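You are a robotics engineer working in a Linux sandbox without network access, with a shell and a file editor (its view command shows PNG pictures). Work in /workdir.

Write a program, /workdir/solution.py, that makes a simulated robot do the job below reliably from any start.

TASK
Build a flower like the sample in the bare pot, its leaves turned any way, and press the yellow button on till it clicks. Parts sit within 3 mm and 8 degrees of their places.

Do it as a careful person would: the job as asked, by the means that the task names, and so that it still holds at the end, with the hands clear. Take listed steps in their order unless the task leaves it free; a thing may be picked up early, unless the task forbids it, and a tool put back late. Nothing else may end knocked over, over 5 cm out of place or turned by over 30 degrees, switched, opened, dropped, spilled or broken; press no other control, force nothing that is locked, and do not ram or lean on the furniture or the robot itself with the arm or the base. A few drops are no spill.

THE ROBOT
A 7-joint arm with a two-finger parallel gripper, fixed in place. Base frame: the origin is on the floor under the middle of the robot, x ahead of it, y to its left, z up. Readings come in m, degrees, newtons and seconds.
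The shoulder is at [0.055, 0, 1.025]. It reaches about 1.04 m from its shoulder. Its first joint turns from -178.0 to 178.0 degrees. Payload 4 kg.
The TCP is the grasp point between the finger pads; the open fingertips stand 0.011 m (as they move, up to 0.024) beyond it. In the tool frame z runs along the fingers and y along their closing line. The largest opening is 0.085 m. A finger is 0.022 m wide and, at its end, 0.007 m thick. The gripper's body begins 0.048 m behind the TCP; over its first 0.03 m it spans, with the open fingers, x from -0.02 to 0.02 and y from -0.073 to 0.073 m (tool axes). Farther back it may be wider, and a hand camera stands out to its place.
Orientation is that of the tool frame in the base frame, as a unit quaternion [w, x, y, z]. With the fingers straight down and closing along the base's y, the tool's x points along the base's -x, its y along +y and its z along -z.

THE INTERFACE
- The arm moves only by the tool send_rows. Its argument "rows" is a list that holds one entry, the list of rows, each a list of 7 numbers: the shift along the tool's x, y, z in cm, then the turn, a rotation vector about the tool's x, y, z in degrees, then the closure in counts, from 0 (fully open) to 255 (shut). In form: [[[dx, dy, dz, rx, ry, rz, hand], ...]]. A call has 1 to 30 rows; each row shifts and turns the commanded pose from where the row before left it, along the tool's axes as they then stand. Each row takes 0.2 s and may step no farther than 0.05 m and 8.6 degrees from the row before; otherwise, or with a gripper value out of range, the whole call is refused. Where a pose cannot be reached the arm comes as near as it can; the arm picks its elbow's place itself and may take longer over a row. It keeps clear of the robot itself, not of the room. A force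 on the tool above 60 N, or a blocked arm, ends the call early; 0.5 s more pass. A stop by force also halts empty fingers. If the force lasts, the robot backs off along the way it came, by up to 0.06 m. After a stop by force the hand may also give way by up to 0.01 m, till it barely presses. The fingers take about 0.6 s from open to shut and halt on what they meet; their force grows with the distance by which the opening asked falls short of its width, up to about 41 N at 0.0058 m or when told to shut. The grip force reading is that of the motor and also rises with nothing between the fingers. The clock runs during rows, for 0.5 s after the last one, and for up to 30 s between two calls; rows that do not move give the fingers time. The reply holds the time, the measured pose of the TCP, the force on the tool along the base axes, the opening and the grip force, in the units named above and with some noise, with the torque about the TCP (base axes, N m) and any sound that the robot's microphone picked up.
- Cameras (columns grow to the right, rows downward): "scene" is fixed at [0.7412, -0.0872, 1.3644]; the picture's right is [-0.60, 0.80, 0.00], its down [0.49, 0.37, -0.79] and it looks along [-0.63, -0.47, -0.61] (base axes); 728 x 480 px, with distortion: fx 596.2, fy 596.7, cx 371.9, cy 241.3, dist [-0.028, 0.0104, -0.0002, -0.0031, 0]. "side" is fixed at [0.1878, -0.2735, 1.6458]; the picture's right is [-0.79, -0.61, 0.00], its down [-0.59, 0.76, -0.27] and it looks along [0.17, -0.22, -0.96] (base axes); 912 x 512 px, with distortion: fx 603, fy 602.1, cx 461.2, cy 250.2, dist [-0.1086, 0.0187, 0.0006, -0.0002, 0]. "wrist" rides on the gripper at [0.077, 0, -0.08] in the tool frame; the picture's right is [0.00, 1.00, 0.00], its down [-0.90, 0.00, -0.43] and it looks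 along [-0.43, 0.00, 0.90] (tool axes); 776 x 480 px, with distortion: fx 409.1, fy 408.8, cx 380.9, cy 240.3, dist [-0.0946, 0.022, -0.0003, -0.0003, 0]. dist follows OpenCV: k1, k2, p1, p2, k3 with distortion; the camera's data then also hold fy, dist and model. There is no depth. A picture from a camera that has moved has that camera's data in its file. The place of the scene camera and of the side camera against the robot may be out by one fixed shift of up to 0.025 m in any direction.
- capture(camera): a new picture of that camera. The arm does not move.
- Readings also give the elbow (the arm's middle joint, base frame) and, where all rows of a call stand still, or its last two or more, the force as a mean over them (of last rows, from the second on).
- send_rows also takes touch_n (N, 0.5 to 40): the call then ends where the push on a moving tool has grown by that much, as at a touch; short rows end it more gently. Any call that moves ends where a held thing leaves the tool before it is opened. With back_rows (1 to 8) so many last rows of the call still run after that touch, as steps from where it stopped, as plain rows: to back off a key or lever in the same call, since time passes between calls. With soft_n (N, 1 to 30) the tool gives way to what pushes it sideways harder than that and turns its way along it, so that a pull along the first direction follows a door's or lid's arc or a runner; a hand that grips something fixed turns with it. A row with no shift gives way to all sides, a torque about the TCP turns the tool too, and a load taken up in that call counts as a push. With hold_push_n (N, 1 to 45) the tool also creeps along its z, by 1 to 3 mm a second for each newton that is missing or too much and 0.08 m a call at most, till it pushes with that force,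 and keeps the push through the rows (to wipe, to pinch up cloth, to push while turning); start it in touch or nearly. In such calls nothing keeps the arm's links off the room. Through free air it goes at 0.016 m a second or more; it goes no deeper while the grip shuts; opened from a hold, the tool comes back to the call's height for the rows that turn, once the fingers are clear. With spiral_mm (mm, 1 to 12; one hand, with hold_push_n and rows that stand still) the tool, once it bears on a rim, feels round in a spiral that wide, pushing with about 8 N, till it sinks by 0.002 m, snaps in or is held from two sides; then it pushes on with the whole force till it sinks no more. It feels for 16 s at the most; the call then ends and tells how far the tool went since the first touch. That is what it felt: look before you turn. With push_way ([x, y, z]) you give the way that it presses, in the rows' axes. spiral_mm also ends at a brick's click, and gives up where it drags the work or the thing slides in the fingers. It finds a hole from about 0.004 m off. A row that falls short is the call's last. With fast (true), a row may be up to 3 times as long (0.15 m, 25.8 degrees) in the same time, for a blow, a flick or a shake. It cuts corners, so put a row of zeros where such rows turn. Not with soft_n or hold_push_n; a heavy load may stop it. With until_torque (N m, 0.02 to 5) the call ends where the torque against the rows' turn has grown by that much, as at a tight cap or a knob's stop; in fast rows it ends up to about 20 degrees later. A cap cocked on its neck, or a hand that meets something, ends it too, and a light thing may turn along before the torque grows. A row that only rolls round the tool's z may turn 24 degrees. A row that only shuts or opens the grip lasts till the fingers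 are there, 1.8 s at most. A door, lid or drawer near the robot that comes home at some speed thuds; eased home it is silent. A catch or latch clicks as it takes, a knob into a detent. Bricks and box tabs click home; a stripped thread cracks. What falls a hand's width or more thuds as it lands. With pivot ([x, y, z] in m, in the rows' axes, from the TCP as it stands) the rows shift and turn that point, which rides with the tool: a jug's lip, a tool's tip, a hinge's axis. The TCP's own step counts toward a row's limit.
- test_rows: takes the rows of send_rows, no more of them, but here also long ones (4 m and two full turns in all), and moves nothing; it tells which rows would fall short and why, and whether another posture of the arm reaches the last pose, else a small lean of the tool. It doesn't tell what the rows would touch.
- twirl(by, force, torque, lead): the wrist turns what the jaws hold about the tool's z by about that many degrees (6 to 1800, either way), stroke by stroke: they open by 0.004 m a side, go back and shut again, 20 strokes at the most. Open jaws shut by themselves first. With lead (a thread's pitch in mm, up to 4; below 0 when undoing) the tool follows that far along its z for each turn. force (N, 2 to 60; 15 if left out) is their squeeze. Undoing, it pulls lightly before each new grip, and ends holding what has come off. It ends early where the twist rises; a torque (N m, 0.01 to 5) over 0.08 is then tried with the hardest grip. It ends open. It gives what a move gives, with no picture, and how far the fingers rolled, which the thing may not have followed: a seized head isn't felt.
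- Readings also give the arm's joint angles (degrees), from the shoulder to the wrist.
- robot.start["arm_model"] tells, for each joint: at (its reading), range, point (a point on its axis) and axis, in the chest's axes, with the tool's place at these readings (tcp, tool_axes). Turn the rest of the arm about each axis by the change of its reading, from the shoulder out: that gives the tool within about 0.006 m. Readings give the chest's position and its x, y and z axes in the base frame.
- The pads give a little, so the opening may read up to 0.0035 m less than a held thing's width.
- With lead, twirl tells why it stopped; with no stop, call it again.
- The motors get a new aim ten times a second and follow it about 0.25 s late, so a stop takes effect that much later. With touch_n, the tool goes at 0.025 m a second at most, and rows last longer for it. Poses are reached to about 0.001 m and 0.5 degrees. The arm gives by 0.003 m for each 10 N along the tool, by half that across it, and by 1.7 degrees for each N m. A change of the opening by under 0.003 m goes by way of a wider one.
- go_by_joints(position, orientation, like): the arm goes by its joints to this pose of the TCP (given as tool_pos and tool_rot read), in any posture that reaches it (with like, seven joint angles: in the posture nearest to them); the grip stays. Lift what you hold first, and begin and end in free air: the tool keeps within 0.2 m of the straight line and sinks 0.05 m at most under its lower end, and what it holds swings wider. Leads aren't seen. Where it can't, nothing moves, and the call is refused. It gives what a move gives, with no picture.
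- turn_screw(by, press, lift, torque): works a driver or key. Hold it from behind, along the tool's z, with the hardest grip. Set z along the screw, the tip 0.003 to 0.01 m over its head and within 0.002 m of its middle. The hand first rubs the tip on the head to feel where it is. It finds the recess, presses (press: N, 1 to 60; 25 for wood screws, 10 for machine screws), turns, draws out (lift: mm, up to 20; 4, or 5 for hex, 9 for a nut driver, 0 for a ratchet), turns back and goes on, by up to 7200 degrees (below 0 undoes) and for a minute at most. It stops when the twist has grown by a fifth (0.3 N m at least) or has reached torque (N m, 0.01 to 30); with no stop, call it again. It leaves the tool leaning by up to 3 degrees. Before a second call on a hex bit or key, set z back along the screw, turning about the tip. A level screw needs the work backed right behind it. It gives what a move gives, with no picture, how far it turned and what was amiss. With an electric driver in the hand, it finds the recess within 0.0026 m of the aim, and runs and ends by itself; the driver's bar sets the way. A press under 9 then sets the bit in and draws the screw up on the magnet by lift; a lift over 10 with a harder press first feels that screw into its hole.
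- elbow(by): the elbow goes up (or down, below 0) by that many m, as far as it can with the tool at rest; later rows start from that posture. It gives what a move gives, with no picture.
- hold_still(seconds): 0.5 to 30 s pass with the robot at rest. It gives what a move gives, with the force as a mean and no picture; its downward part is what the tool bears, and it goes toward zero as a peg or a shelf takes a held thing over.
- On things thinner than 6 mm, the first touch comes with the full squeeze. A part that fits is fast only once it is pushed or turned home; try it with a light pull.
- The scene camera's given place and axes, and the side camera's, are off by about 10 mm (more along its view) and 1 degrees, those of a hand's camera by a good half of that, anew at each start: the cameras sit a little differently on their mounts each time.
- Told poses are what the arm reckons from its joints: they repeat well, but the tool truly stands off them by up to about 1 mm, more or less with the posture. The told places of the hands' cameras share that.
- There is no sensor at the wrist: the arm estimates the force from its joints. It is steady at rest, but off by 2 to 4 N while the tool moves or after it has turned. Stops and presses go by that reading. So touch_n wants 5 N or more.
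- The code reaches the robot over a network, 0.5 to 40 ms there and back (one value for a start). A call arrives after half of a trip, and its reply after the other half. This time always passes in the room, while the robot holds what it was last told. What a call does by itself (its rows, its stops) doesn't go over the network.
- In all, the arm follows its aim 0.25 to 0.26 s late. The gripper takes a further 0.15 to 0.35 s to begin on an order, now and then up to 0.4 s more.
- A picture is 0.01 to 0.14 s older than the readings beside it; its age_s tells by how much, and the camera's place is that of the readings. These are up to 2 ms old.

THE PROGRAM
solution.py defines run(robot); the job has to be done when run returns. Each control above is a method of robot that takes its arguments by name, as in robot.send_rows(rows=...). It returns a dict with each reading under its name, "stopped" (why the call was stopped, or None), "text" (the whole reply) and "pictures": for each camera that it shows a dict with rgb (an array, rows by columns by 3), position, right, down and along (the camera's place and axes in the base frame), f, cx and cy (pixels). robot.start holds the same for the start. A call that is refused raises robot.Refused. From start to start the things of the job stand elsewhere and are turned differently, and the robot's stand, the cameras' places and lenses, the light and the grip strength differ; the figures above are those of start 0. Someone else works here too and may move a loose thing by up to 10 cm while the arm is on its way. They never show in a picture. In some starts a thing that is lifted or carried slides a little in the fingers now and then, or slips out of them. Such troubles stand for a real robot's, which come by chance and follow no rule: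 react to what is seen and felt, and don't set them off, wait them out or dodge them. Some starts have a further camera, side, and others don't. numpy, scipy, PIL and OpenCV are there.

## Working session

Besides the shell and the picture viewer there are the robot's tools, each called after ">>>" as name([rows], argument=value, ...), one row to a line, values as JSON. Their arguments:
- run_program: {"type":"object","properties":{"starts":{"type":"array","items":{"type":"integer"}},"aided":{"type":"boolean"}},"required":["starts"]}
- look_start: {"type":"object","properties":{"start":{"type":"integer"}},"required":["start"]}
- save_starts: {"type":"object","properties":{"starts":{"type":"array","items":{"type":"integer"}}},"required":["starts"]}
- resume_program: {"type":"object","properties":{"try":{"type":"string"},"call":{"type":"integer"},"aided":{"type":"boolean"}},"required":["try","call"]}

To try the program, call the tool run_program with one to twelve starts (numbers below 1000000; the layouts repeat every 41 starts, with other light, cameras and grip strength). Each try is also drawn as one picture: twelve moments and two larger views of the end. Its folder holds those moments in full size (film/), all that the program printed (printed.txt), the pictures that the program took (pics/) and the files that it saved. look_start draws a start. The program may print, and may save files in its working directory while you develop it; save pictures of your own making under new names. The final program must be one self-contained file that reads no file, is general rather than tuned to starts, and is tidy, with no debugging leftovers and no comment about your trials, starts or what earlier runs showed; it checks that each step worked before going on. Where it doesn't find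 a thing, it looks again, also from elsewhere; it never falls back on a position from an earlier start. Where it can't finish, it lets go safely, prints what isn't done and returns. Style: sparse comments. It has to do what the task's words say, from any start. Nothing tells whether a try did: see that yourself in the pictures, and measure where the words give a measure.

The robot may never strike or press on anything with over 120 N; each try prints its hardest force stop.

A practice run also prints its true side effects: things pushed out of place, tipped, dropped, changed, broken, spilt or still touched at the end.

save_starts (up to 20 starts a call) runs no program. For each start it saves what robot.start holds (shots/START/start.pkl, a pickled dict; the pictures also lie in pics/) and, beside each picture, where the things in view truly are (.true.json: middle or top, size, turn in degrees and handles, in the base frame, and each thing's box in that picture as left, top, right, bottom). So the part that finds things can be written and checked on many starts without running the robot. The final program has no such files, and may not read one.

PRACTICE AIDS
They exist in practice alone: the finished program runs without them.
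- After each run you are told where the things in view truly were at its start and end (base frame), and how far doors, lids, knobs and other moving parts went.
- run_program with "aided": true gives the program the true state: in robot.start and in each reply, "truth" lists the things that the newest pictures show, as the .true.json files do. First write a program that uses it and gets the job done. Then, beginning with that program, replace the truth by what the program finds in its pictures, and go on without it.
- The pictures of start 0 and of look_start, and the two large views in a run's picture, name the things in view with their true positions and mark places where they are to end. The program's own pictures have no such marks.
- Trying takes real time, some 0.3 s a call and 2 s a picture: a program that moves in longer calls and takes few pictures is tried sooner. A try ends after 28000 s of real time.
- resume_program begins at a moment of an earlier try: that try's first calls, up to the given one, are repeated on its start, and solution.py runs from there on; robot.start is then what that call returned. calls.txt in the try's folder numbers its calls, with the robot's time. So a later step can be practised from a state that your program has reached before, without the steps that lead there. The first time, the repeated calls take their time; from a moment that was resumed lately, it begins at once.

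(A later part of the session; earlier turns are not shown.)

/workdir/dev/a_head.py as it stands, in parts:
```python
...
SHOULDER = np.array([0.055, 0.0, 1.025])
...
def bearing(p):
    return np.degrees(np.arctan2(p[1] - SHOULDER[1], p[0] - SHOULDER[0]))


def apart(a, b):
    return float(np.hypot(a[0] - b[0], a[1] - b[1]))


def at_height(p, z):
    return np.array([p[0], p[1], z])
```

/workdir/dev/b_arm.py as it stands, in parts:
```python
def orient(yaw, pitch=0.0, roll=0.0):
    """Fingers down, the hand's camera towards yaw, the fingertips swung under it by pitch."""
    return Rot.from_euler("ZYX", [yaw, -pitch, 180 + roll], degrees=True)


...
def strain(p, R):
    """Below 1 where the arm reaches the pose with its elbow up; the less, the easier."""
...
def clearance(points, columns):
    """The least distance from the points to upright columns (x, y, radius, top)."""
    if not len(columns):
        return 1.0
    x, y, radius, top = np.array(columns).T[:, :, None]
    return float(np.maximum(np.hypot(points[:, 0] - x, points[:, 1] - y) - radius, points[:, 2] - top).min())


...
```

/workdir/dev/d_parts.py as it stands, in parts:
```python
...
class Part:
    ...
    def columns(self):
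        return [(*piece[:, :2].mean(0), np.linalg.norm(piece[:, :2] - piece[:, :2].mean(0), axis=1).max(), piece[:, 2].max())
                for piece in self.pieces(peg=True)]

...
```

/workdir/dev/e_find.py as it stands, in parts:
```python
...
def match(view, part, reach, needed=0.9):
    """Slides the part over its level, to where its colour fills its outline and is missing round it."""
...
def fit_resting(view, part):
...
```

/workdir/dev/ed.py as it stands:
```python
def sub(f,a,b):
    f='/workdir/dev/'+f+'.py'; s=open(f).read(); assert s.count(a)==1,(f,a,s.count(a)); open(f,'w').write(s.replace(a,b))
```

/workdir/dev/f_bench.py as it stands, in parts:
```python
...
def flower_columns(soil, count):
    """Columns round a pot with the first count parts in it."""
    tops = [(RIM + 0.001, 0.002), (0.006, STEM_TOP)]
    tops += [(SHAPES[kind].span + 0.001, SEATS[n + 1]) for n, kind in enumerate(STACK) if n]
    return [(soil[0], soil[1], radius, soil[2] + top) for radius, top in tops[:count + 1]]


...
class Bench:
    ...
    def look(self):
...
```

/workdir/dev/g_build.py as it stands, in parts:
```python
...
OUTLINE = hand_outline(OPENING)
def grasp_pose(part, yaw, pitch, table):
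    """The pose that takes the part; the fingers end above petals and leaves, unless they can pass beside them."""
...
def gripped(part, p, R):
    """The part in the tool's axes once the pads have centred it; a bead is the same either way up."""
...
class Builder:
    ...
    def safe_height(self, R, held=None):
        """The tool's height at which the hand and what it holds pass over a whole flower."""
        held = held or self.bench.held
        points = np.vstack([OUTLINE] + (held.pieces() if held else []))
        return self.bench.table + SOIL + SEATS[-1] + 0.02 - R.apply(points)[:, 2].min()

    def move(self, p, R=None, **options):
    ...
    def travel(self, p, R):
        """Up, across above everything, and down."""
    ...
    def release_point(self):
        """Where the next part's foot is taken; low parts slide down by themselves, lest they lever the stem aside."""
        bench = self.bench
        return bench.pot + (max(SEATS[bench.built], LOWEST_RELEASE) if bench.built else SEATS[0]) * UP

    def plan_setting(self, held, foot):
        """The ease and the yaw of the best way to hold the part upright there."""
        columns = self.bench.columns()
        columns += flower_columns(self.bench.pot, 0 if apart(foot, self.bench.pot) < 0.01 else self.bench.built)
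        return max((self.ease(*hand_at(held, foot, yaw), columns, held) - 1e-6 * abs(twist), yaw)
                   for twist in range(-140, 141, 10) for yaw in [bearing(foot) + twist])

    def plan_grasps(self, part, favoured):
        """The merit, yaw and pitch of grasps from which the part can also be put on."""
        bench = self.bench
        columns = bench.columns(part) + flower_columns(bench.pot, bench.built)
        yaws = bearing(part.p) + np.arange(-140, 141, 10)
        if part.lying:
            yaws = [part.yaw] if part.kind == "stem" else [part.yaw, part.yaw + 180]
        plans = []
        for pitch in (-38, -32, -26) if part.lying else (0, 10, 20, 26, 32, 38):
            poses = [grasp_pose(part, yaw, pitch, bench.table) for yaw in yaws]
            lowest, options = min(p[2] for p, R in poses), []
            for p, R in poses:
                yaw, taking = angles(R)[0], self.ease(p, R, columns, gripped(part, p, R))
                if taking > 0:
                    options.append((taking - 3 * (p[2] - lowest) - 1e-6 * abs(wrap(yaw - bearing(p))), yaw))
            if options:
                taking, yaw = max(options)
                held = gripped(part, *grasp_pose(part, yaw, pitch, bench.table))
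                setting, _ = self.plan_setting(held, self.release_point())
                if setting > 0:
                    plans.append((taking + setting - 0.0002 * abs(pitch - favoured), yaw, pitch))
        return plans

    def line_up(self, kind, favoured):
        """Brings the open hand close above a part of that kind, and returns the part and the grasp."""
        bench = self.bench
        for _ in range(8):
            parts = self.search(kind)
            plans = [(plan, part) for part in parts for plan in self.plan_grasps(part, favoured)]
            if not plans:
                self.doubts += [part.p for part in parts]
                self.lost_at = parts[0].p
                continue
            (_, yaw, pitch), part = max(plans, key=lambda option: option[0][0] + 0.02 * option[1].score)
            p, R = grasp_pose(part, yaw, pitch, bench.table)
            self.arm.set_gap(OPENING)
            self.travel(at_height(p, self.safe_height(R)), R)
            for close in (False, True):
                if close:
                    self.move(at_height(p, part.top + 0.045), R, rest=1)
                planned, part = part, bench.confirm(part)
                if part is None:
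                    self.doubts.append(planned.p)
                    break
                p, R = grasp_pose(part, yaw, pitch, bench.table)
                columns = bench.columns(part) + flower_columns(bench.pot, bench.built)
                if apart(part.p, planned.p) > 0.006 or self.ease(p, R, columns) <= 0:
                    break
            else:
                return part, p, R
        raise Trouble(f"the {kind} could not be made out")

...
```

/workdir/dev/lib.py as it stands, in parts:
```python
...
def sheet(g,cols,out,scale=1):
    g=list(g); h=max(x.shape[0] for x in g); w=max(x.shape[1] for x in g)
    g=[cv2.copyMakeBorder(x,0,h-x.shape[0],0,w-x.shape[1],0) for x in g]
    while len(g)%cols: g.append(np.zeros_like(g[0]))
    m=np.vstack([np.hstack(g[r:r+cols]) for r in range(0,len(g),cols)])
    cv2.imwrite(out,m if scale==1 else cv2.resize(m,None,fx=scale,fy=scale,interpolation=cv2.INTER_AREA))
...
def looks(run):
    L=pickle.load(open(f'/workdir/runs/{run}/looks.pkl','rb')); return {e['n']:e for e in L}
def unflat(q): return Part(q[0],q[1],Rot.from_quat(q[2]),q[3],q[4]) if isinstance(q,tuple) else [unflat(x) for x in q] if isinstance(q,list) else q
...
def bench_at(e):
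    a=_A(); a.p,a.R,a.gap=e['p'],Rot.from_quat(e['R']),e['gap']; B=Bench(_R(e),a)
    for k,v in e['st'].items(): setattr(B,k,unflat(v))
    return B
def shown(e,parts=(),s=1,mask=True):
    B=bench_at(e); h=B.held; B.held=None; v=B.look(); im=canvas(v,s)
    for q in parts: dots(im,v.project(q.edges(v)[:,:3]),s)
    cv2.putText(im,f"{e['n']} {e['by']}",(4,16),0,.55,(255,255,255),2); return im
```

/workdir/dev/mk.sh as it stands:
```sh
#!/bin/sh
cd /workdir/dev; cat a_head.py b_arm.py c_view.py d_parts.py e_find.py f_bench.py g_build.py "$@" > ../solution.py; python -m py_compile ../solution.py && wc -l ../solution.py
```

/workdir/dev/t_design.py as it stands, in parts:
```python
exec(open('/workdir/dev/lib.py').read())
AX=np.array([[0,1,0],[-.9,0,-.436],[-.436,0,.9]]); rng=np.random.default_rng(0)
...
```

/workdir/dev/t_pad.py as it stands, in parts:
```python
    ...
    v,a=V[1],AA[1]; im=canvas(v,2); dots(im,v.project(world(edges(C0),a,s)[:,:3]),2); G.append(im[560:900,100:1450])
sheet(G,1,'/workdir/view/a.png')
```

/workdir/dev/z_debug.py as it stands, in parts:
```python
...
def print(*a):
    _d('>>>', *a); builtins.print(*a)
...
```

>>> run_program(starts=[0,5,12,26], aided=true)

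```text
start 0: the program ran to its end; ended at 344 s after 249 calls; force stops 0; side effects: none; picture: runs/024_start0/film.png
truly, at the start (base frame, m): flower pot middle [0.461, -0.492, 0.788], turned 29.0 degrees; flower stem middle [0.432, -0.283, 0.833], turned -55.0 degrees; stem bead middle [0.239, -0.488, 0.773], turned 60.0 degrees; leaf pair middle [0.286, -0.395, 0.766], turned -92.0 degrees; stem bead middle [0.248, -0.578, 0.773], turned 74.0 degrees; leaf pair middle [0.336, -0.53, 0.766], turned -17.0 degrees; petal ring middle [0.258, -0.707, 0.766], turned -131.0 degrees; flower button middle [0.34, -0.456, 0.769], turned -81.0 degrees
truly, at the end (base frame, m): flower pot middle [0.461, -0.492, 0.788], turned 29.0 degrees; flower stem middle [0.461, -0.492, 0.851], turned -148.0 degrees; stem bead middle [0.461, -0.492, 0.829], turned 104.0 degrees; leaf pair middle [0.461, -0.493, 0.887], turned -51.0 degrees; stem bead middle [0.461, -0.492, 0.868], turned 176.0 degrees; leaf pair middle [0.461, -0.492, 0.848], turned -50.0 degrees; petal ring middle [0.461, -0.493, 0.9], turned -107.0 degrees; flower button middle [0.461, -0.492, 0.917], turned -113.0 degrees; sample flower middle [0.432, -0.653, 0.843], turned -74.0 degrees; flat paintbrush middle [0.579, -0.397, 0.772], turned 0.0 degrees; drying block middle [0.431, -0.283, 0.774], turned -55.0 degrees; clay flower middle [0.699, -0.419, 0.789], turned -180.0 degrees; silver bottle flip lid middle [0.771, -0.43, 0.872], turned to -0.0 degrees (shut 0.0, open 150.0); clay heart middle [0.644, -0.316, 0.774], turned 180.0 degrees; paint cap middle [0.771, -0.43, 0.861], turned 180.0 degrees; silver paint bottle middle [0.771, -0.43, 0.819], turned 180.0 degrees
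truly, parts that move: silver bottle flip lid turns from 0 (shut) to 150 (open) degrees: -0 at the start, -0 to -0 on the way, -0 at the end; right table drawer slides from 0 (shut) to 330 (open) mm: 0 at the start, 0 to 0 on the way, 0 at the end; raw sienna bottle flip lid turns from 0 (shut) to 150 (open) degrees: 0 at the start, 0 to 0 on the way, 0 at the end
Trying again: the stem slipped out of the fingers.
Trying again: the bead slipped out of the fingers.
The flower is built and the button clicked.

start 5: the program ran to its end; ended at 268 s after 158 calls; force stops 0; side effects: none; picture: runs/024_start5/film.png
truly, at the start (base frame, m): flower pot middle [0.386, -0.325, 0.788], turned 57.0 degrees; flower stem middle [0.445, -0.149, 0.833], turned -95.0 degrees; stem bead middle [0.277, -0.366, 0.773], turned -42.0 degrees; leaf pair middle [0.263, -0.288, 0.766], turned -92.0 degrees; stem bead middle [0.358, -0.495, 0.773], turned -54.0 degrees; leaf pair middle [0.253, -0.445, 0.766], turned -100.0 degrees; petal ring middle [0.262, -0.608, 0.766], turned 3.0 degrees; flower button middle [0.27, -0.531, 0.769], turned -161.0 degrees; drying block middle [0.445, -0.149, 0.774], turned -95.0 degrees; water pot middle [0.643, -0.016, 0.8], turned 180.0 degrees; clay heart middle [0.644, -0.166, 0.774], turned 180.0 degrees; flat paintbrush middle [0.578, -0.247, 0.772], turned 0.0 degrees; grape middle [0.717, 0.066, 0.807], turned 180.0 degrees; grape middle [0.704, 0.083, 0.799], turned 180.0 degrees; grape middle [0.732, 0.072, 0.818], turned 180.0 degrees; grape middle [0.725, 0.092, 0.822], turned 180.0 degrees
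truly, at the end (base frame, m): flower pot middle [0.386, -0.325, 0.788], turned 57.0 degrees; flower stem middle [0.435, -0.252, 0.765], turned 171.0 degrees; stem bead middle [0.277, -0.366, 0.773], turned -42.0 degrees; leaf pair middle [0.263, -0.288, 0.766], turned -92.0 degrees; stem bead middle [0.358, -0.495, 0.773], turned -54.0 degrees; leaf pair middle [0.253, -0.445, 0.766], turned -100.0 degrees; petal ring middle [0.262, -0.608, 0.766], turned 3.0 degrees; flower button middle [0.27, -0.531, 0.769], turned -161.0 degrees; water pot middle [0.643, -0.016, 0.8], turned 180.0 degrees; grape middle [0.725, 0.092, 0.822], turned 180.0 degrees; grape middle [0.717, 0.066, 0.807], turned 180.0 degrees; grape middle [0.732, 0.072, 0.818], turned 180.0 degrees; grape middle [0.704, 0.083, 0.799], turned 180.0 degrees; grape middle [0.714, 0.099, 0.806], turned 180.0 degrees; grape middle [0.75, 0.054, 0.814], turned 180.0 degrees; grape middle [0.691, 0.091, 0.785], turned 180.0 degrees
truly, parts that move: silver bottle flip lid turns from 0 (shut) to 150 (open) degrees: -0 at the start, -0 to -0 on the way, -0 at the end; ivory bottle flip lid turns from 0 (shut) to 150 (open) degrees: -0 at the start, -0 to -0 on the way, -0 at the end; stone taupe bottle flip lid turns from 0 (shut) to 150 (open) degrees: -0 at the start, -0 to -0 on the way, -0 at the end; raw sienna bottle flip lid turns from 0 (shut) to 150 (open) degrees: 0 at the start, 0 to 0 on the way, 0 at the end; snow white bottle flip lid turns from 0 (shut) to 150 (open) degrees: -0 at the start, -0 to -0 on the way, -0 at the end; golden yellow bottle flip lid turns from 0 (shut) to 150 (open) degrees: 0 at the start, 0 to 0 on the way, 0 at the end
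Trying again: the stem slipped out of the fingers.
Stopped: no stem was found where the hand can take it. Not put on: stem, bead, leaves, bead, leaves, petals, button.

start 12: the program ran to its end; ended at 356 s after 214 calls; force stops 0; side effects: none; picture: runs/024_start12/film.png
truly, at the start (base frame, m): flower pot middle [0.638, 0.014, 0.788], turned 69.0 degrees; flower stem middle [0.548, 0.198, 0.833], turned -61.0 degrees; stem bead middle [0.483, -0.007, 0.773], turned 115.0 degrees; leaf pair middle [0.544, 0.071, 0.766], turned -121.0 degrees; stem bead middle [0.523, -0.042, 0.773], turned -154.0 degrees; leaf pair middle [0.448, 0.102, 0.766], turned -146.0 degrees; petal ring middle [0.749, -0.171, 0.766], turned 95.0 degrees; flower button middle [0.631, -0.119, 0.769], turned -17.0 degrees; drying block middle [0.548, 0.198, 0.774], turned -61.0 degrees; flat paintbrush middle [0.725, 0.235, 0.772], turned 45.0 degrees; water pot middle [0.607, 0.443, 0.8], turned -135.0 degrees
truly, at the end (base frame, m): flower pot middle [0.638, 0.014, 0.788], turned 69.0 degrees; flower stem middle [0.621, 0.144, 0.765], turned -154.0 degrees; stem bead middle [0.483, -0.007, 0.773], turned 115.0 degrees; leaf pair middle [0.544, 0.071, 0.766], turned -121.0 degrees; stem bead middle [0.523, -0.042, 0.773], turned -154.0 degrees; leaf pair middle [0.448, 0.102, 0.766], turned -146.0 degrees; petal ring middle [0.749, -0.171, 0.766], turned 95.0 degrees; flower button middle [0.631, -0.119, 0.769], turned -17.0 degrees; grape middle [0.608, 0.569, 0.818], turned -135.0 degrees; grape middle [0.589, 0.578, 0.822], turned -135.0 degrees; grape middle [0.633, 0.569, 0.814], turned -135.0 degrees; grape middle [0.633, 0.596, 0.823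], turned -135.0 degrees; grape middle [0.601, 0.554, 0.807], turned -135.0 degrees; water pot middle [0.607, 0.443, 0.8], turned -135.0 degrees; grape middle [0.625, 0.564, 0.799], turned -135.0 degrees; grape middle [0.576, 0.575, 0.806], turned -135.0 degrees
truly, parts that move: silver bottle flip lid turns from 0 (shut) to 150 (open) degrees: -0 at the start, -0 to -0 on the way, -0 at the end; raw sienna bottle flip lid turns from 0 (shut) to 150 (open) degrees: 0 at the start, 0 to 0 on the way, 0 at the end; stone taupe bottle flip lid turns from 0 (shut) to 150 (open) degrees: -0 at the start, -0 to -0 on the way, -0 at the end; ivory bottle flip lid turns from 0 (shut) to 150 (open) degrees: -0 at the start, -0 to -0 on the way, -0 at the end; snow white bottle flip lid turns from 0 (shut) to 150 (open) degrees: -0 at the start, -0 to -0 on the way, -0 at the end
Trying again: the stem slipped out of the fingers.
Stopped: no stem was found where the hand can take it. Not put on: stem, bead, leaves, bead, leaves, petals, button.

start 26: the program ran to its end; ended at 351 s after 213 calls; force stops 0; side effects: none; picture: runs/024_start26/film.png
truly, at the start (base frame, m): flower pot middle [0.729, 0.141, 0.788], turned 33.0 degrees; flower stem middle [0.526, 0.194, 0.833], turned -16.0 degrees; stem bead middle [0.767, -0.031, 0.773], turned -131.0 degrees; leaf pair middle [0.397, 0.264, 0.766], turned 79.0 degrees; stem bead middle [0.658, -0.029, 0.773], turned -105.0 degrees; leaf pair middle [0.433, 0.131, 0.766], turned -66.0 degrees; petal ring middle [0.756, -0.15, 0.766], turned -105.0 degrees; flower button middle [0.518, 0.062, 0.769], turned -128.0 degrees
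truly, at the end (base frame, m): flower pot middle [0.729, 0.141, 0.788], turned 33.0 degrees; flower stem middle [0.589, 0.072, 0.765], turned -119.0 degrees; stem bead middle [0.767, -0.031, 0.773], turned -131.0 degrees; leaf pair middle [0.397, 0.264, 0.766], turned 79.0 degrees; stem bead middle [0.658, -0.029, 0.773], turned -105.0 degrees; leaf pair middle [0.433, 0.131, 0.766], turned -66.0 degrees; petal ring middle [0.756, -0.15, 0.766], turned -105.0 degrees; flower button middle [0.518, 0.062, 0.769], turned -128.0 degrees; water pot middle [0.607, 0.514, 0.8], turned -135.0 degrees; grape middle [0.589, 0.648, 0.822], turned -135.0 degrees; grape middle [0.601, 0.625, 0.807], turned -135.0 degrees; grape middle [0.58, 0.628, 0.799], turned -135.0 degrees; grape middle [0.608, 0.64, 0.818], turned -135.0 degrees; grape middle [0.576, 0.646, 0.806], turned -135.0 degrees; grape middle [0.565, 0.624, 0.785], turned -135.0 degrees; tea biscuit middle [0.536, 0.639, 0.79], turned -138.0 degrees
truly, parts that move: right table drawer slides from 0 (shut) to 330 (open) mm: 0 at the start, 0 to 0 on the way, 0 at the end; silver bottle flip lid turns from 0 (shut) to 150 (open) degrees: -0 at the start, -0 to -0 on the way, -0 at the end; ivory bottle flip lid turns from 0 (shut) to 150 (open) degrees: -0 at the start, -0 to -0 on the way, -0 at the end; stone taupe bottle flip lid turns from 0 (shut) to 150 (open) degrees: -0 at the start, -0 to -0 on the way, -0 at the end; raw sienna bottle flip lid turns from 0 (shut) to 150 (open) degrees: 0 at the start, 0 to 0 on the way, 0 at the end; snow white bottle flip lid turns from 0 (shut) to 150 (open) degrees: -0 at the start, -0 to -0 on the way, -0 at the end
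Trying again: the stem slipped out of the fingers.
Trying again: the stem could not be made out.
Stopped: no stem was found where the hand can take it. Not put on: stem, bead, leaves, bead, leaves, petals, button.
```

```bash
cd /workdir; for s in 0 5 12 26; do echo "--- $s"; sed -n '/DROP/,$p' runs/024_start$s/dbg.txt | grep -v "elbow\|go_by" | head -$([ $s = 0 ] && echo 42 || echo 12) | cut -c1-170; done; cat > /tmp/a.py <<'E'
exec(open('/workdir/dev/lib.py').read())
g=[]
for s in (5,12,26):
    L=looks(f'024_start{s}'); N=sorted(L)
    ns=[n for n in N if any(q[0]=='stem' and unflat(q).lying for q in L[n]['st']['loose'])]
    if not ns: print(s,'never'); continue
    e=L[ns[0]]; B=bench_at(e); part=[q for q in B.loose if q.kind=='stem'][0]
    print(s,ns[0],part.p,round(part.yaw),round(part.score,2),'bearing',round(bearing(part.p)),'r',round(apart(part.p,SHOULDER),2))
    b=Builder.__new__(Builder); b.bench=B; cols=B.columns(part)+flower_columns(B.pot,0)
    for pitch in (-38,-32,-26,-15,0):
        p,R=grasp_pose(part,part.yaw,pitch,B.table); h=gripped(part,p,R)
        print('  ',pitch,'strain',round(strain(p,R),2),round(strain(at_height(p,b.safe_height(R,h)),R),2),'room',round(1e3*clearance(p+R.apply(OUTLINE),cols),1),'set',b.plan_setting(h,b.release_point()))
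    g.append(shown(L[N[N.index(ns[0])-1]],[part]))
sheet(g,2,'/workdir/view/a.png',.8)
E
python /tmp/a.py
```

```text
--- 0
DROP stem
>>> Trying again: the stem slipped out of the fingers.
LANDED [('flower stem', [363.0, -350.0, 765.0], 90, -161.0)]
  [52] confirm stem 1.08 at [362.5, -350.2, 764.7] moved 0.9 lying err [-0.5, -0.2, -0.3] tilt 90
  [54] confirm stem 0.99 at [362.9, -350.6, 764.7] moved 0.6 lying err [-0.1, -0.6, -0.3] tilt 90
[54] == stem grasp [-71. -26.   0.] r 0.49 J [-60.6, 57.6, -13.0, 64.3, 2.8, 83.7, -20.3]
  [55] lower off [0.1, 0.3, 0.1] F [0.8, -1.6, 1.3]
  [56] shut 0.0099 41.0
  [61] held 1.03 foot [-75.6, -0.3, 62.3] pitch 63.8  err [0.7, -1.2, 0.6] tilt 0
  [63] held 1.07 foot [-75.5, -0.6, 62.2] pitch 63.8  err [0.8, -1.0, 0.6] tilt 1
  [63] mouth False
  [67] held 1.04 foot [-75.6, 0.2, 62.2] pitch 63.9  err [0.3, -0.7, 0.0] tilt 39
  [70] held 1.06 foot [-76.1, -0.1, 61.9] pitch 64.0  err [0.1, -0.8, 0.2] tilt 1
  [72] held 1.09 foot [-76.0, -0.5, 61.9] pitch 64.0  err [0.1, -1.0, 0.5] tilt 1
  [72] mouth ([0.0, 0.0, 0.0], 'err [0.7, -0.4, -0.2] tilt 0')
  [75] held 1.07 foot [-76.3, -0.4, 61.8] pitch 64.1  err [0.7, -0.6, 0.1] tilt 0
  [75] hover off [0.1, -0.5, -0.6]
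   [76] send_rows stopped in row 9: the force on the tool changed by None [0.4762, -0.4754, 0.8818] [-1.3, -0.6, 1.3] 0.0099
   [77] send_rows stopped in row 2: the force on the tool changed by None [0.4768, -0.4749, 0.8815] [-1.2, -0.3, 1.0] 0.0099
  [77] lower off [1.0, 0.2, 7.2] F [-1.2, -0.3, 1.0]
  [81] score_next stem 1.04
  [85] confirm bead 1.03 at [249.1, -577.8, 772.8] moved 0.4  err [1.1, 0.2, -0.2] tilt 0
  [87] confirm bead 0.87 at [248.8, -577.9, 772.8] moved 0.3  err [0.8, 0.1, -0.2] tilt 0
[87] == bead grasp [-41.  26.   0.] r 0.61 J [-105.0, 49.7, -41.5, 94.7, 33.5, 25.8, 11.5]
  [88] lower off [0.3, 0.6, -0.9] F [0.9, -1.1, 0.4]
  [89] shut 0.0218 40.5
  [98] shut 0.0 30.3
DROP bead
>>> Trying again: the bead slipped out of the fingers.
LANDED [('stem bead', [239.0, -488.0, 773.0], 0, 60.0), ('stem bead', [217.0, -612.0, 770.0], 90, -57.0)]
  [108] confirm bead 1.01 at [240.2, -488.6, 772.8] moved 0.3  err [1.2, -0.6, -0.2] tilt 0
  [110] confirm bead None
  [116] confirm bead 1.03 at [243.3, -572.5, 772.8] moved 0.5  err [1.3, -0.5, -0.2] tilt 0
  [118] confirm bead 0.84 at [242.4, -572.8, 772.9] moved 0.9  err [0.4, -0.8, -0.1] tilt 0
[118] == bead grasp [-122.   26.    0.] r 0.60 J [-48.1, 45.3, 20.8, 90.0, 13.9, 34.2, -71.1]
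  [119] lower off [0.4, 0.4, -0.2] F [-1.7, 1.1, 2.6]
  [120] shut 0.0221 41.0
  [124] held 0.95 foot [-10.2, 0.1, 32.6] pitch 26.2  err [0.6, -0.8, 0.1] tilt 0
  [126] held 0.93 foot [-9.9, 0.3, 32.6] pitch 26.1  err [0.7, -0.6, 0.6] tilt 0
  [126] mouth ([0.5, 0.1, 100.0], 'err [0.7, -0.4, -0.2] tilt 0')
  [129] held 0.90 foot [-9.9, -0.0, 32.6] pitch 26.1  err [0.8, -0.2, 0.6] tilt 0
  [129] hover off [0.2, -0.0, 0.8]
--- 5
DROP stem
>>> Trying again: the stem slipped out of the fingers.
LANDED [('flower stem', [435.0, -252.0, 765.0], 90, 171.0)]
>>> Stopped: no stem was found where the hand can take it. Not put on: stem, bead, leaves, bead, leaves, petals, button.
cpu 87 calls 158
--- 12
DROP stem
>>> Trying again: the stem slipped out of the fingers.
LANDED [('flower stem', [621.0, 144.0, 765.0], 90, -154.0)]
  [50] confirm stem 0.96 at [629.4, 125.0, 765.1] moved 21.2 lying err [8.4, -19.0, 0.1] tilt 90
>>> Stopped: no stem was found where the hand can take it. Not put on: stem, bead, leaves, bead, leaves, petals, button.
cpu 125 calls 214
--- 26
DROP stem
>>> Trying again: the stem slipped out of the fingers.
LANDED [('flower stem', [589.0, 72.0, 765.0], 90, -119.0)]
>>> Trying again: the stem could not be made out.
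>>> Stopped: no stem was found where the hand can take it. Not put on: stem, bead, leaves, bead, leaves, petals, button.
cpu 115 calls 213
5 49 [ 0.43309619 -0.25100818  0.76526824] -99 1.04 bearing -34 r 0.45
   -38 strain 0.3 0.5 room -28.1 set (np.float64(0.009939512124520466), np.float64(-134.67750459345737))
   -32 strain 0.32 0.33 room -25.3 set (np.float64(0.00935954696213482), np.float64(-144.67750459345737))
   -26 strain 0.33 0.33 room -22.2 set (np.float64(0.008996369301032441), np.float64(55.32249540654263))
   -15 strain 0.37 0.37 room -15.6 set (-1.0, np.float64(-44.67750459345737))
   0 strain 0.42 0.42 room -11.2 set (-1.0, np.float64(-44.67750459345737))
12 50 [0.62032227 0.14405181 0.7650629 ] -64 0.92 bearing 14 r 0.58
   -38 strain 0.46 0.73 room -13.1 set (np.float64(0.01389891092836819), np.float64(-88.65324317677583))
   -32 strain 0.41 0.64 room -7.3 set (np.float64(0.013416286271754755), np.float64(91.34675682322417))
   -26 strain 0.43 0.56 room 1.6 set (np.float64(0.01306035795461078), np.float64(-88.65324317677583))
   -15 strain 0.46 0.46 room 21.2 set (np.float64(0.011009022405992256), np.float64(-78.65324317677583))
   0 strain 0.51 0.51 room 21.8 set (np.float64(0.010318140667755613), np.float64(-78.65324317677583))
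26 53 [0.58934398 0.07137832 0.7661846 ] -29 0.85 bearing 8 r 0.54
   -38 strain 1.21 1.84 room -0.8 set (np.float64(0.017513714882170073), np.float64(-58.27019690694845))
   -32 strain 0.87 1.73 room 4.6 set (np.float64(0.016332342987004908), np.float64(-58.27019690694845))
   -26 strain 0.6 1.13 room 11.8 set (np.float64(0.015309108740768691), np.float64(-58.27019690694845))
   -15 strain 0.21 0.54 room 16.7 set (np.float64(0.013872016278860522), np.float64(-58.27019690694845))
   0 strain 0.24 0.24 room 23.0 set (np.float64(0.01292574271294639), np.float64(-58.27019690694845))g_build:115: UserWarning: Gimbal lock detected. Setting third angle to zero since it is not possible to uniquely determine all angles.
```

View /workdir/view/a.png

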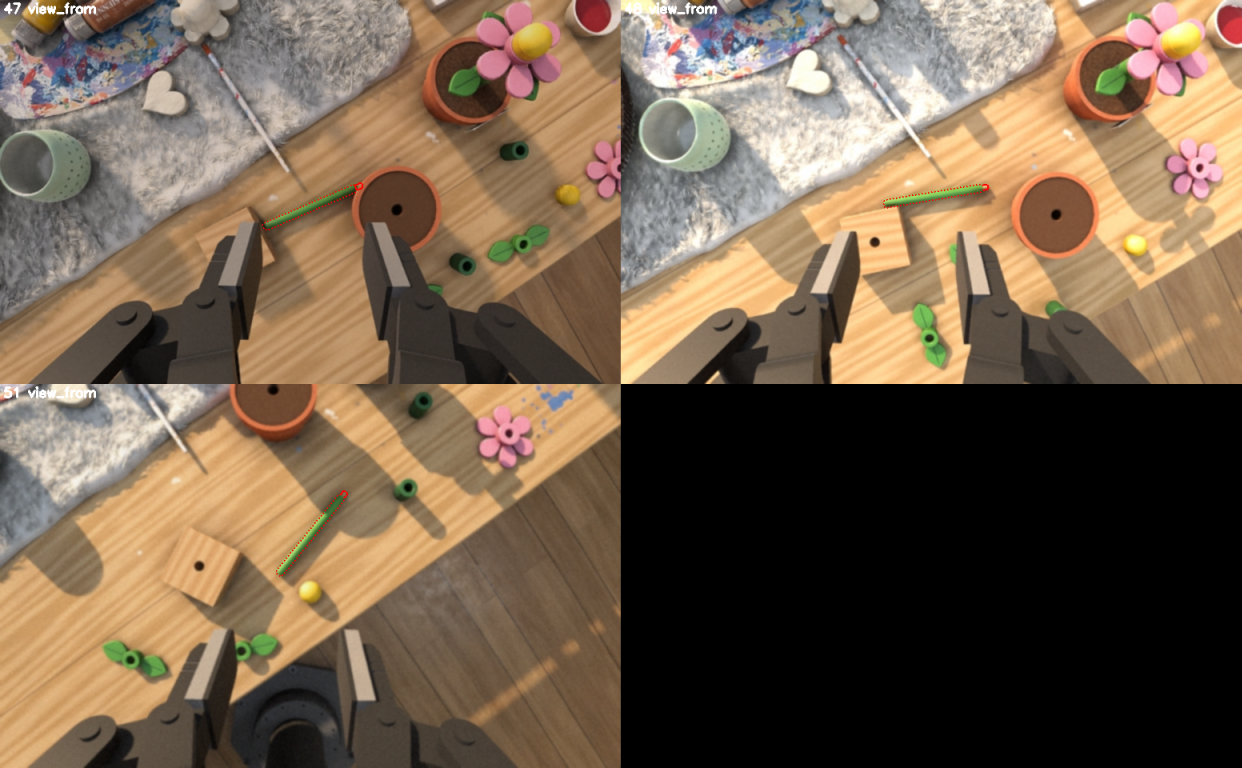

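```bash
cd /workdir; cat > /tmp/a.py <<'E'
exec(open('/workdir/dev/lib.py').read())
g=[]
for s,n in ((12,50),(0,52),(0,54)):
    L=looks(f'024_start{s}'); e=L[n]; B=bench_at(e); part=[q for q in B.loose if q.kind=='stem'][0]
    v=B.look(); reach=int(0.02 * v.focus[0] / np.linalg.norm(part.p - v.eye))
    m1=match(v,part,reach,.5); m=match(v,m1,4,.5); f=fit_resting(v,m)
    print(np.round(1e3*(m1.p-part.p)),m1.score,np.round(1e3*(m.p-part.p)),m.score,np.round(1e3*(f.p-part.p)),f.score,f.yaw,part.yaw,fit_resting(v,part).score,np.round(1e3*(fit_resting(v,part).p-part.p)))
    g.append(shown(e,[f]))
sheet(g,2,'/workdir/view/a.png',.9)
E
python /tmp/a.py
```

```text
[  8. -17.   0.] 0.8726787567138672 [  9. -20.   0.] 0.8459054231643677 [  9. -19.   0.] 0.958173787033413 -64.16669077643772 -64.26495526877935 0.9229489281581829 [ 0. -1.  0.]
[1. 0. 0.] 0.957435667514801 [1. 0. 0.] 0.9557778239250183 [0. 1. 0.] 1.080333901037857 -70.76804928043283 -70.478523567548 1.0805138668378027 [0. 1. 0.]
[-0.  1.  0.] 0.9382070899009705 [-0.  1.  0.] 0.9391376972198486 [ 0. -0.  0.] 0.9880826383354694 -70.76945769440631 -70.76804928043283 0.9883095469531992 [ 0. -0.  0.]
```

View /workdir/view/a.png

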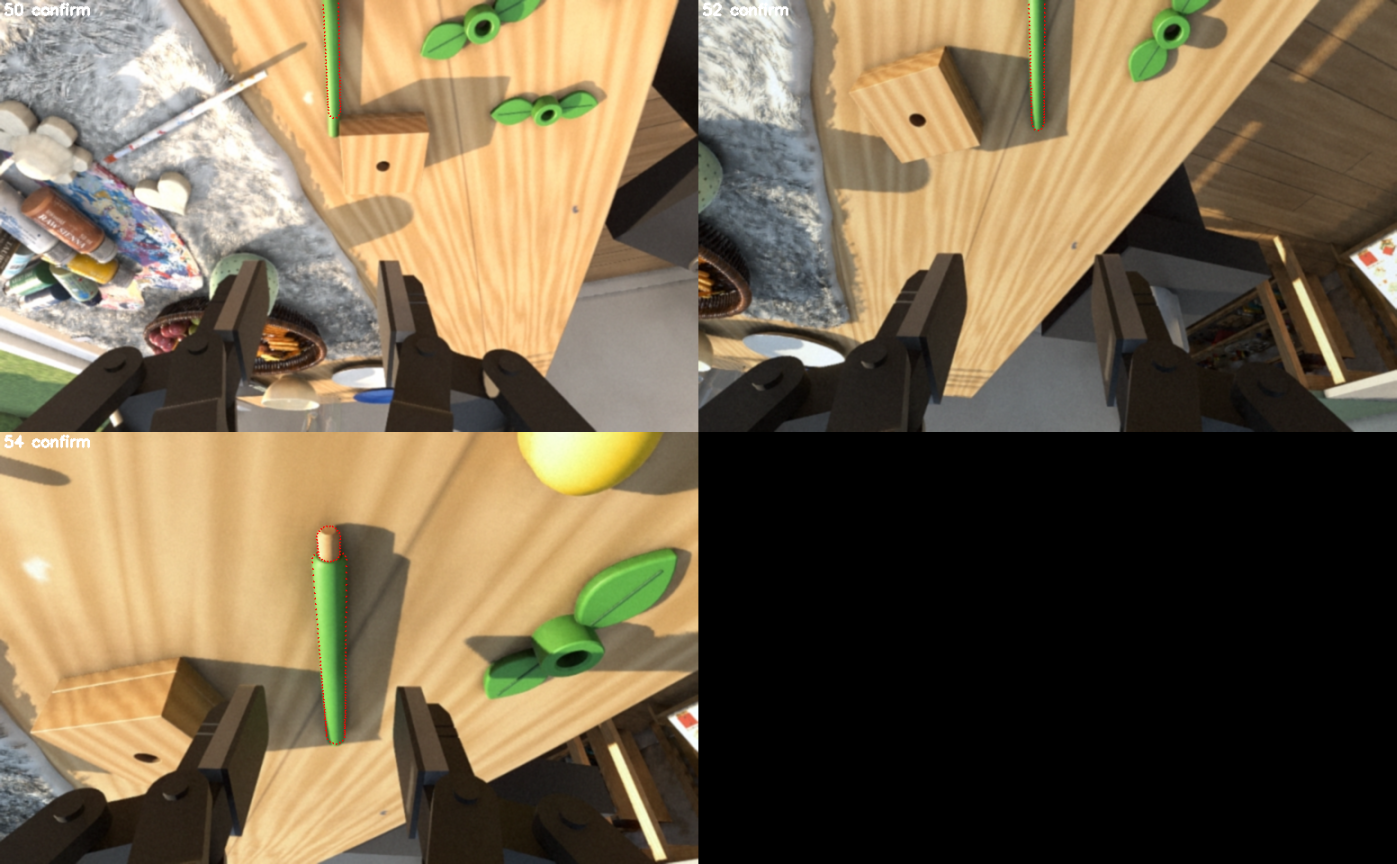

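```bash
cd /workdir; cat > /tmp/e.py <<'E'
exec(open('/workdir/dev/ed.py').read())
sub('g_build','''        yaws = bearing(part.p) + np.arange(-140, 141, 10)
        if part.lying:
            yaws = [part.yaw] if part.kind == "stem" else [part.yaw, part.yaw + 180]
        plans = []
        for pitch in (-38, -32, -26) if part.lying else (0, 10, 20, 26, 32, 38):
''','''        yaws, pitches = bearing(part.p) + np.arange(-140, 141, 10), (0, 10, 20, 26, 32, 38)
        if part.lying:
            yaws = [part.yaw] if part.kind == "stem" else [part.yaw, part.yaw + 180]
            pitches, favoured = (-38, -32, -26, -20, -14), -32
        plans = []
        for pitch in pitches:
''')
sub('g_build','''            self.travel(at_height(p, self.safe_height(R)), R)
            for close in (False, True):
                if close:
                    self.move(at_height(p, part.top + 0.045), R, rest=1)
''','''            for close in (False, True):
                if close:
                    self.travel(at_height(p, part.top + 0.045), R)
                else:
                    self.travel(at_height(p, self.safe_height(R)), orient(yaw, max(pitch, 0)))
''')
E
python /tmp/e.py; dev/mk.sh z_debug.py z_lie.py
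```

```text
1437 ../solution.py
```

>>> run_program(starts=[12,26,7,19,33], aided=true)

```text
start 12: the program ran to its end; ended at 340 s after 245 calls; force stops 0; side effects: fl bead2 on the floor; picture: runs/025_start12/film.png
truly, at the start (base frame, m): flower pot middle [0.638, 0.014, 0.788], turned 69.0 degrees; flower stem middle [0.548, 0.198, 0.833], turned -61.0 degrees; stem bead middle [0.483, -0.007, 0.773], turned 115.0 degrees; leaf pair middle [0.544, 0.071, 0.766], turned -121.0 degrees; stem bead middle [0.523, -0.042, 0.773], turned -154.0 degrees; leaf pair middle [0.448, 0.102, 0.766], turned -146.0 degrees; petal ring middle [0.749, -0.171, 0.766], turned 95.0 degrees; flower button middle [0.631, -0.119, 0.769], turned -17.0 degrees; drying block middle [0.548, 0.198, 0.774], turned -61.0 degrees; flat paintbrush middle [0.725, 0.235, 0.772], turned 45.0 degrees; water pot middle [0.607, 0.443, 0.8], turned -135.0 degrees
truly, at the end (base frame, m): flower pot middle [0.638, 0.014, 0.788], turned 69.0 degrees; flower stem middle [0.638, 0.014, 0.851], turned -160.0 degrees; stem bead middle [0.638, 0.014, 0.829], turned 72.0 degrees; leaf pair middle [0.544, 0.071, 0.766], turned -121.0 degrees; stem bead middle [0.68, -0.003, 0.01], turned 68.0 degrees; leaf pair middle [0.638, 0.014, 0.848], turned -179.0 degrees; petal ring middle [0.749, -0.171, 0.766], turned 95.0 degrees; flower button middle [0.631, -0.119, 0.769], turned -17.0 degrees; silver bottle flip lid middle [0.884, 0.347, 0.872], turned to -0.0 degrees (shut 0.0, open 150.0); paint cap middle [0.885, 0.347, 0.861], turned -135.0 degrees; clay flower middle [0.826, 0.305, 0.789], turned -135.0 degrees; flat paintbrush middle [0.727, 0.234, 0.772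], turned 43.0 degrees; silver paint bottle middle [0.885, 0.347, 0.819], turned -135.0 degrees; stone taupe bottle flip lid middle [0.876, 0.45, 0.872], turned to -0.0 degrees (shut 0.0, open 150.0); clay heart middle [0.714, 0.338, 0.774], turned -135.0 degrees; paint cap middle [0.944, 0.396, 0.861], turned -135.0 degrees
truly, parts that move: silver bottle flip lid turns from 0 (shut) to 150 (open) degrees: -0 at the start, -0 to -0 on the way, -0 at the end; ivory bottle flip lid turns from 0 (shut) to 150 (open) degrees: -0 at the start, -0 to -0 on the way, -0 at the end; raw sienna bottle flip lid turns from 0 (shut) to 150 (open) degrees: 0 at the start, 0 to 0 on the way, 0 at the end; stone taupe bottle flip lid turns from 0 (shut) to 150 (open) degrees: -0 at the start, -0 to -0 on the way, -0 at the end
Trying again: the stem slipped out of the fingers.
Trying again: the bead slipped out of the fingers.
Stopped: no bead was found where the hand can take it. Not put on: bead, leaves, petals, button.

start 26: the program ran to its end; ended at 412 s after 268 calls; force stops 0; side effects: fl bead2 on the floor; picture: runs/025_start26/film.png
truly, at the start (base frame, m): flower pot middle [0.729, 0.141, 0.788], turned 33.0 degrees; flower stem middle [0.526, 0.194, 0.833], turned -16.0 degrees; stem bead middle [0.767, -0.031, 0.773], turned -131.0 degrees; leaf pair middle [0.397, 0.264, 0.766], turned 79.0 degrees; stem bead middle [0.658, -0.029, 0.773], turned -105.0 degrees; leaf pair middle [0.433, 0.131, 0.766], turned -66.0 degrees; petal ring middle [0.756, -0.15, 0.766], turned -105.0 degrees; flower button middle [0.518, 0.062, 0.769], turned -128.0 degrees
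truly, at the end (base frame, m): flower pot middle [0.729, 0.141, 0.788], turned 33.0 degrees; flower stem middle [0.73, 0.141, 0.851], turned -94.0 degrees; stem bead middle [0.73, 0.141, 0.829], turned -121.0 degrees; leaf pair middle [0.73, 0.141, 0.848], turned 11.0 degrees; stem bead middle [0.239, -0.551, 0.013], turned -100.0 degrees; leaf pair middle [0.433, 0.131, 0.766], turned -66.0 degrees; petal ring middle [0.756, -0.15, 0.766], turned -105.0 degrees; flower button middle [0.518, 0.062, 0.769], turned -128.0 degrees; silver bottle flip lid middle [0.884, 0.418, 0.872], turned to -0.0 degrees (shut 0.0, open 150.0); paint cap middle [0.885, 0.418, 0.861], turned -135.0 degrees; clay heart middle [0.714, 0.409, 0.774], turned -135.0 degrees; flat paintbrush middle [0.725, 0.306, 0.772], turned 45.0 degrees; clay flower middle [0.826, 0.375, 0.789], turned -135.0 degrees; stone taupe bottle flip lid middle [0.876, 0.52, 0.872], turned to -0.0 degrees (shut 0.0, open 150.0); water pot middle [0.607, 0.514, 0.8], turned -135.0 degrees; paint cap middle [0.876, 0.521, 0.861], turned -135.0 degrees
truly, parts that move: right table drawer slides from 0 (shut) to 330 (open) mm: 0 at the start, 0 to 0 on the way, 0 at the end; silver bottle flip lid turns from 0 (shut) to 150 (open) degrees: -0 at the start, -0 to -0 on the way, -0 at the end; ivory bottle flip lid turns from 0 (shut) to 150 (open) degrees: -0 at the start, -0 to -0 on the way, -0 at the end; stone taupe bottle flip lid turns from 0 (shut) to 150 (open) degrees: -0 at the start, -0 to -0 on the way, -0 at the end
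Trying again: the stem slipped out of the fingers.
Trying again: the bead slipped out of the fingers.
Stopped: no bead was found where the hand can take it. Not put on: bead, leaves, petals, button.

start 7: the program ran to its end; ended at 298 s after 168 calls; force stops 0; side effects: none; picture: runs/025_start7/film.png
truly, at the start (base frame, m): flower pot middle [0.762, 0.052, 0.788], turned -26.0 degrees; flower stem middle [0.539, 0.134, 0.833], turned -64.0 degrees; stem bead middle [0.706, -0.07, 0.773], turned 69.0 degrees; leaf pair middle [0.61, -0.028, 0.766], turned -111.0 degrees; stem bead middle [0.647, -0.152, 0.773], turned -110.0 degrees; leaf pair middle [0.475, 0.043, 0.766], turned -101.0 degrees; petal ring middle [0.71, -0.229, 0.766], turned 63.0 degrees; flower button middle [0.643, -0.086, 0.769], turned -157.0 degrees; drying block middle [0.539, 0.134, 0.774], turned -64.0 degrees
truly, at the end (base frame, m): flower pot middle [0.762, 0.052, 0.788], turned -26.0 degrees; flower stem middle [0.656, 0.18, 0.769], turned 69.0 degrees; stem bead middle [0.706, -0.07, 0.773], turned 69.0 degrees; leaf pair middle [0.61, -0.028, 0.766], turned -111.0 degrees; stem bead middle [0.647, -0.152, 0.773], turned -110.0 degrees; leaf pair middle [0.475, 0.043, 0.766], turned -101.0 degrees; petal ring middle [0.71, -0.229, 0.766], turned 63.0 degrees; flower button middle [0.643, -0.086, 0.769], turned -157.0 degrees; water pot middle [0.643, 0.408, 0.8], turned -135.0 degrees; grape middle [0.624, 0.542, 0.822], turned -135.0 degrees; grape middle [0.637, 0.519, 0.807], turned -135.0 degrees; grape middle [0.644, 0.533, 0.818], turned -135.0 degrees; grape middle [0.616, 0.522, 0.799], turned -135.0 degrees; grape middle [0.612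, 0.54, 0.806], turned -135.0 degrees; tea biscuit middle [0.556, 0.54, 0.792], turned -138.0 degrees; tea biscuit middle [0.572, 0.533, 0.79], turned -138.0 degrees
truly, parts that move: silver bottle flip lid turns from 0 (shut) to 150 (open) degrees: -0 at the start, -0 to -0 on the way, -0 at the end; raw sienna bottle flip lid turns from 0 (shut) to 150 (open) degrees: 0 at the start, 0 to 0 on the way, 0 at the end; stone taupe bottle flip lid turns from 0 (shut) to 150 (open) degrees: -0 at the start, -0 to -0 on the way, -0 at the end; snow white bottle flip lid turns from 0 (shut) to 150 (open) degrees: -0 at the start, -0 to -0 on the way, -0 at the end; ivory bottle flip lid turns from 0 (shut) to 150 (open) degrees: -0 at the start, -0 to -0 on the way, -0 at the end
Trying again: the stem slipped out of the fingers.
Trying again: the stem could not be made out.
Stopped: no stem was found where the hand can take it. Not put on: stem, bead, leaves, bead, leaves, petals, button.

start 19: the program ran to its end; ended at 357 s after 255 calls; force stops 0; side effects: none; picture: runs/025_start19/film.png
truly, at the start (base frame, m): flower pot middle [0.454, -0.431, 0.788], turned -107.0 degrees; flower stem middle [0.499, -0.322, 0.833], turned -93.0 degrees; stem bead middle [0.4, -0.297, 0.773], turned 97.0 degrees; leaf pair middle [0.321, -0.272, 0.766], turned -134.0 degrees; stem bead middle [0.293, -0.64, 0.773], turned 102.0 degrees; leaf pair middle [0.378, -0.587, 0.766], turned 52.0 degrees; petal ring middle [0.465, -0.724, 0.766], turned -8.0 degrees; flower button middle [0.318, -0.482, 0.769], turned 114.0 degrees
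truly, at the end (base frame, m): flower pot middle [0.454, -0.431, 0.788], turned -107.0 degrees; flower stem middle [0.455, -0.432, 0.851], turned 169.0 degrees; stem bead middle [0.455, -0.431, 0.829], turned 61.0 degrees; leaf pair middle [0.455, -0.431, 0.848], turned 133.0 degrees; stem bead middle [0.454, -0.432, 0.868], turned 169.0 degrees; leaf pair middle [0.454, -0.431, 0.887], turned 65.0 degrees; petal ring middle [0.454, -0.431, 0.9], turned -14.0 degrees; flower button middle [0.455, -0.432, 0.917], turned 100.0 degrees; drying block middle [0.5, -0.322, 0.774], turned -93.0 degrees; sample flower middle [0.502, -0.608, 0.843], turned -99.0 degrees; flat paintbrush middle [0.629, -0.397, 0.772], turned 0.0 degrees; clay heart middle [0.694, -0.316, 0.774], turned 180.0 degrees; clay flower middle [0.749, -0.419, 0.789], turned -180.0 degrees; silver bottle flip lid middle [0.821, -0.43, 0.872], turned to -0.0 degrees (shut 0.0, open 150.0); paint cap middle [0.821, -0.43, 0.861], turned 180.0 degrees; water pot middle [0.693, -0.166, 0.8], turned -180.0 degrees
truly, parts that move: right table drawer slides from 0 (shut) to 330 (open) mm: 0 at the start, 0 to 0 on the way, 0 at the end; silver bottle flip lid turns from 0 (shut) to 150 (open) degrees: -0 at the start, -0 to -0 on the way, -0 at the end
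Trying again: the stem slipped out of the fingers.
Trying again: the bead slipped out of the fingers.
The flower is built and the button clicked.

start 33: the program ran to its end; ended at 355 s after 247 calls; force stops 0; side effects: fl bead2 on the floor; picture: runs/025_start33/film.png
truly, at the start (base frame, m): flower pot middle [0.699, -0.04, 0.788], turned -122.0 degrees; flower stem middle [0.615, 0.196, 0.833], turned -46.0 degrees; stem bead middle [0.669, 0.117, 0.773], turned 73.0 degrees; leaf pair middle [0.526, -0.013, 0.766], turned 45.0 degrees; stem bead middle [0.665, -0.125, 0.773], turned -112.0 degrees; leaf pair middle [0.471, 0.073, 0.766], turned 92.0 degrees; petal ring middle [0.762, -0.17, 0.766], turned 110.0 degrees; flower button middle [0.601, 0.091, 0.769], turned -119.0 degrees
truly, at the end (base frame, m): flower pot middle [0.699, -0.04, 0.788], turned -122.0 degrees; flower stem middle [0.699, -0.04, 0.851], turned -148.0 degrees; stem bead middle [0.699, -0.04, 0.829], turned 130.0 degrees; leaf pair middle [0.7, -0.04, 0.848], turned -4.0 degrees; stem bead middle [0.475, -0.539, 0.01], turned 163.0 degrees; leaf pair middle [0.471, 0.073, 0.766], turned 92.0 degrees; petal ring middle [0.762, -0.17, 0.766], turned 110.0 degrees; flower button middle [0.601, 0.091, 0.769], turned -119.0 degrees; silver bottle flip lid middle [0.92, 0.312, 0.872], turned to -0.0 degrees (shut 0.0, open 150.0); paint cap middle [0.92, 0.312, 0.861], turned -135.0 degrees; clay heart middle [0.749, 0.303, 0.774], turned -135.0 degrees; stone taupe bottle flip lid middle [0.912, 0.414, 0.872], turned to -0.0 degrees (shut 0.0, open 150.0); paint cap middle [0.912, 0.414, 0.861], turned -135.0 degrees; clay flower middle [0.861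, 0.269, 0.789], turned -135.0 degrees; raw sienna paint bottle middle [0.844, 0.38, 0.789], turned 41.0 degrees; flat paintbrush middle [0.76, 0.2, 0.772], turned 45.0 degrees
truly, parts that move: right table drawer slides from 0 (shut) to 330 (open) mm: 0 at the start, 0 to 0 on the way, 0 at the end; silver bottle flip lid turns from 0 (shut) to 150 (open) degrees: -0 at the start, -0 to -0 on the way, -0 at the end; raw sienna bottle flip lid turns from 0 (shut) to 150 (open) degrees: 0 at the start, 0 to 0 on the way, 0 at the end; ivory bottle flip lid turns from 0 (shut) to 150 (open) degrees: -0 at the start, -0 to -0 on the way, -0 at the end; stone taupe bottle flip lid turns from 0 (shut) to 150 (open) degrees: -0 at the start, -0 to -0 on the way, -0 at the end
Trying again: the stem slipped out of the fingers.
Trying again: the bead slipped out of the fingers.
Stopped: no bead was found where the hand can take it. Not put on: bead, leaves, petals, button.
```

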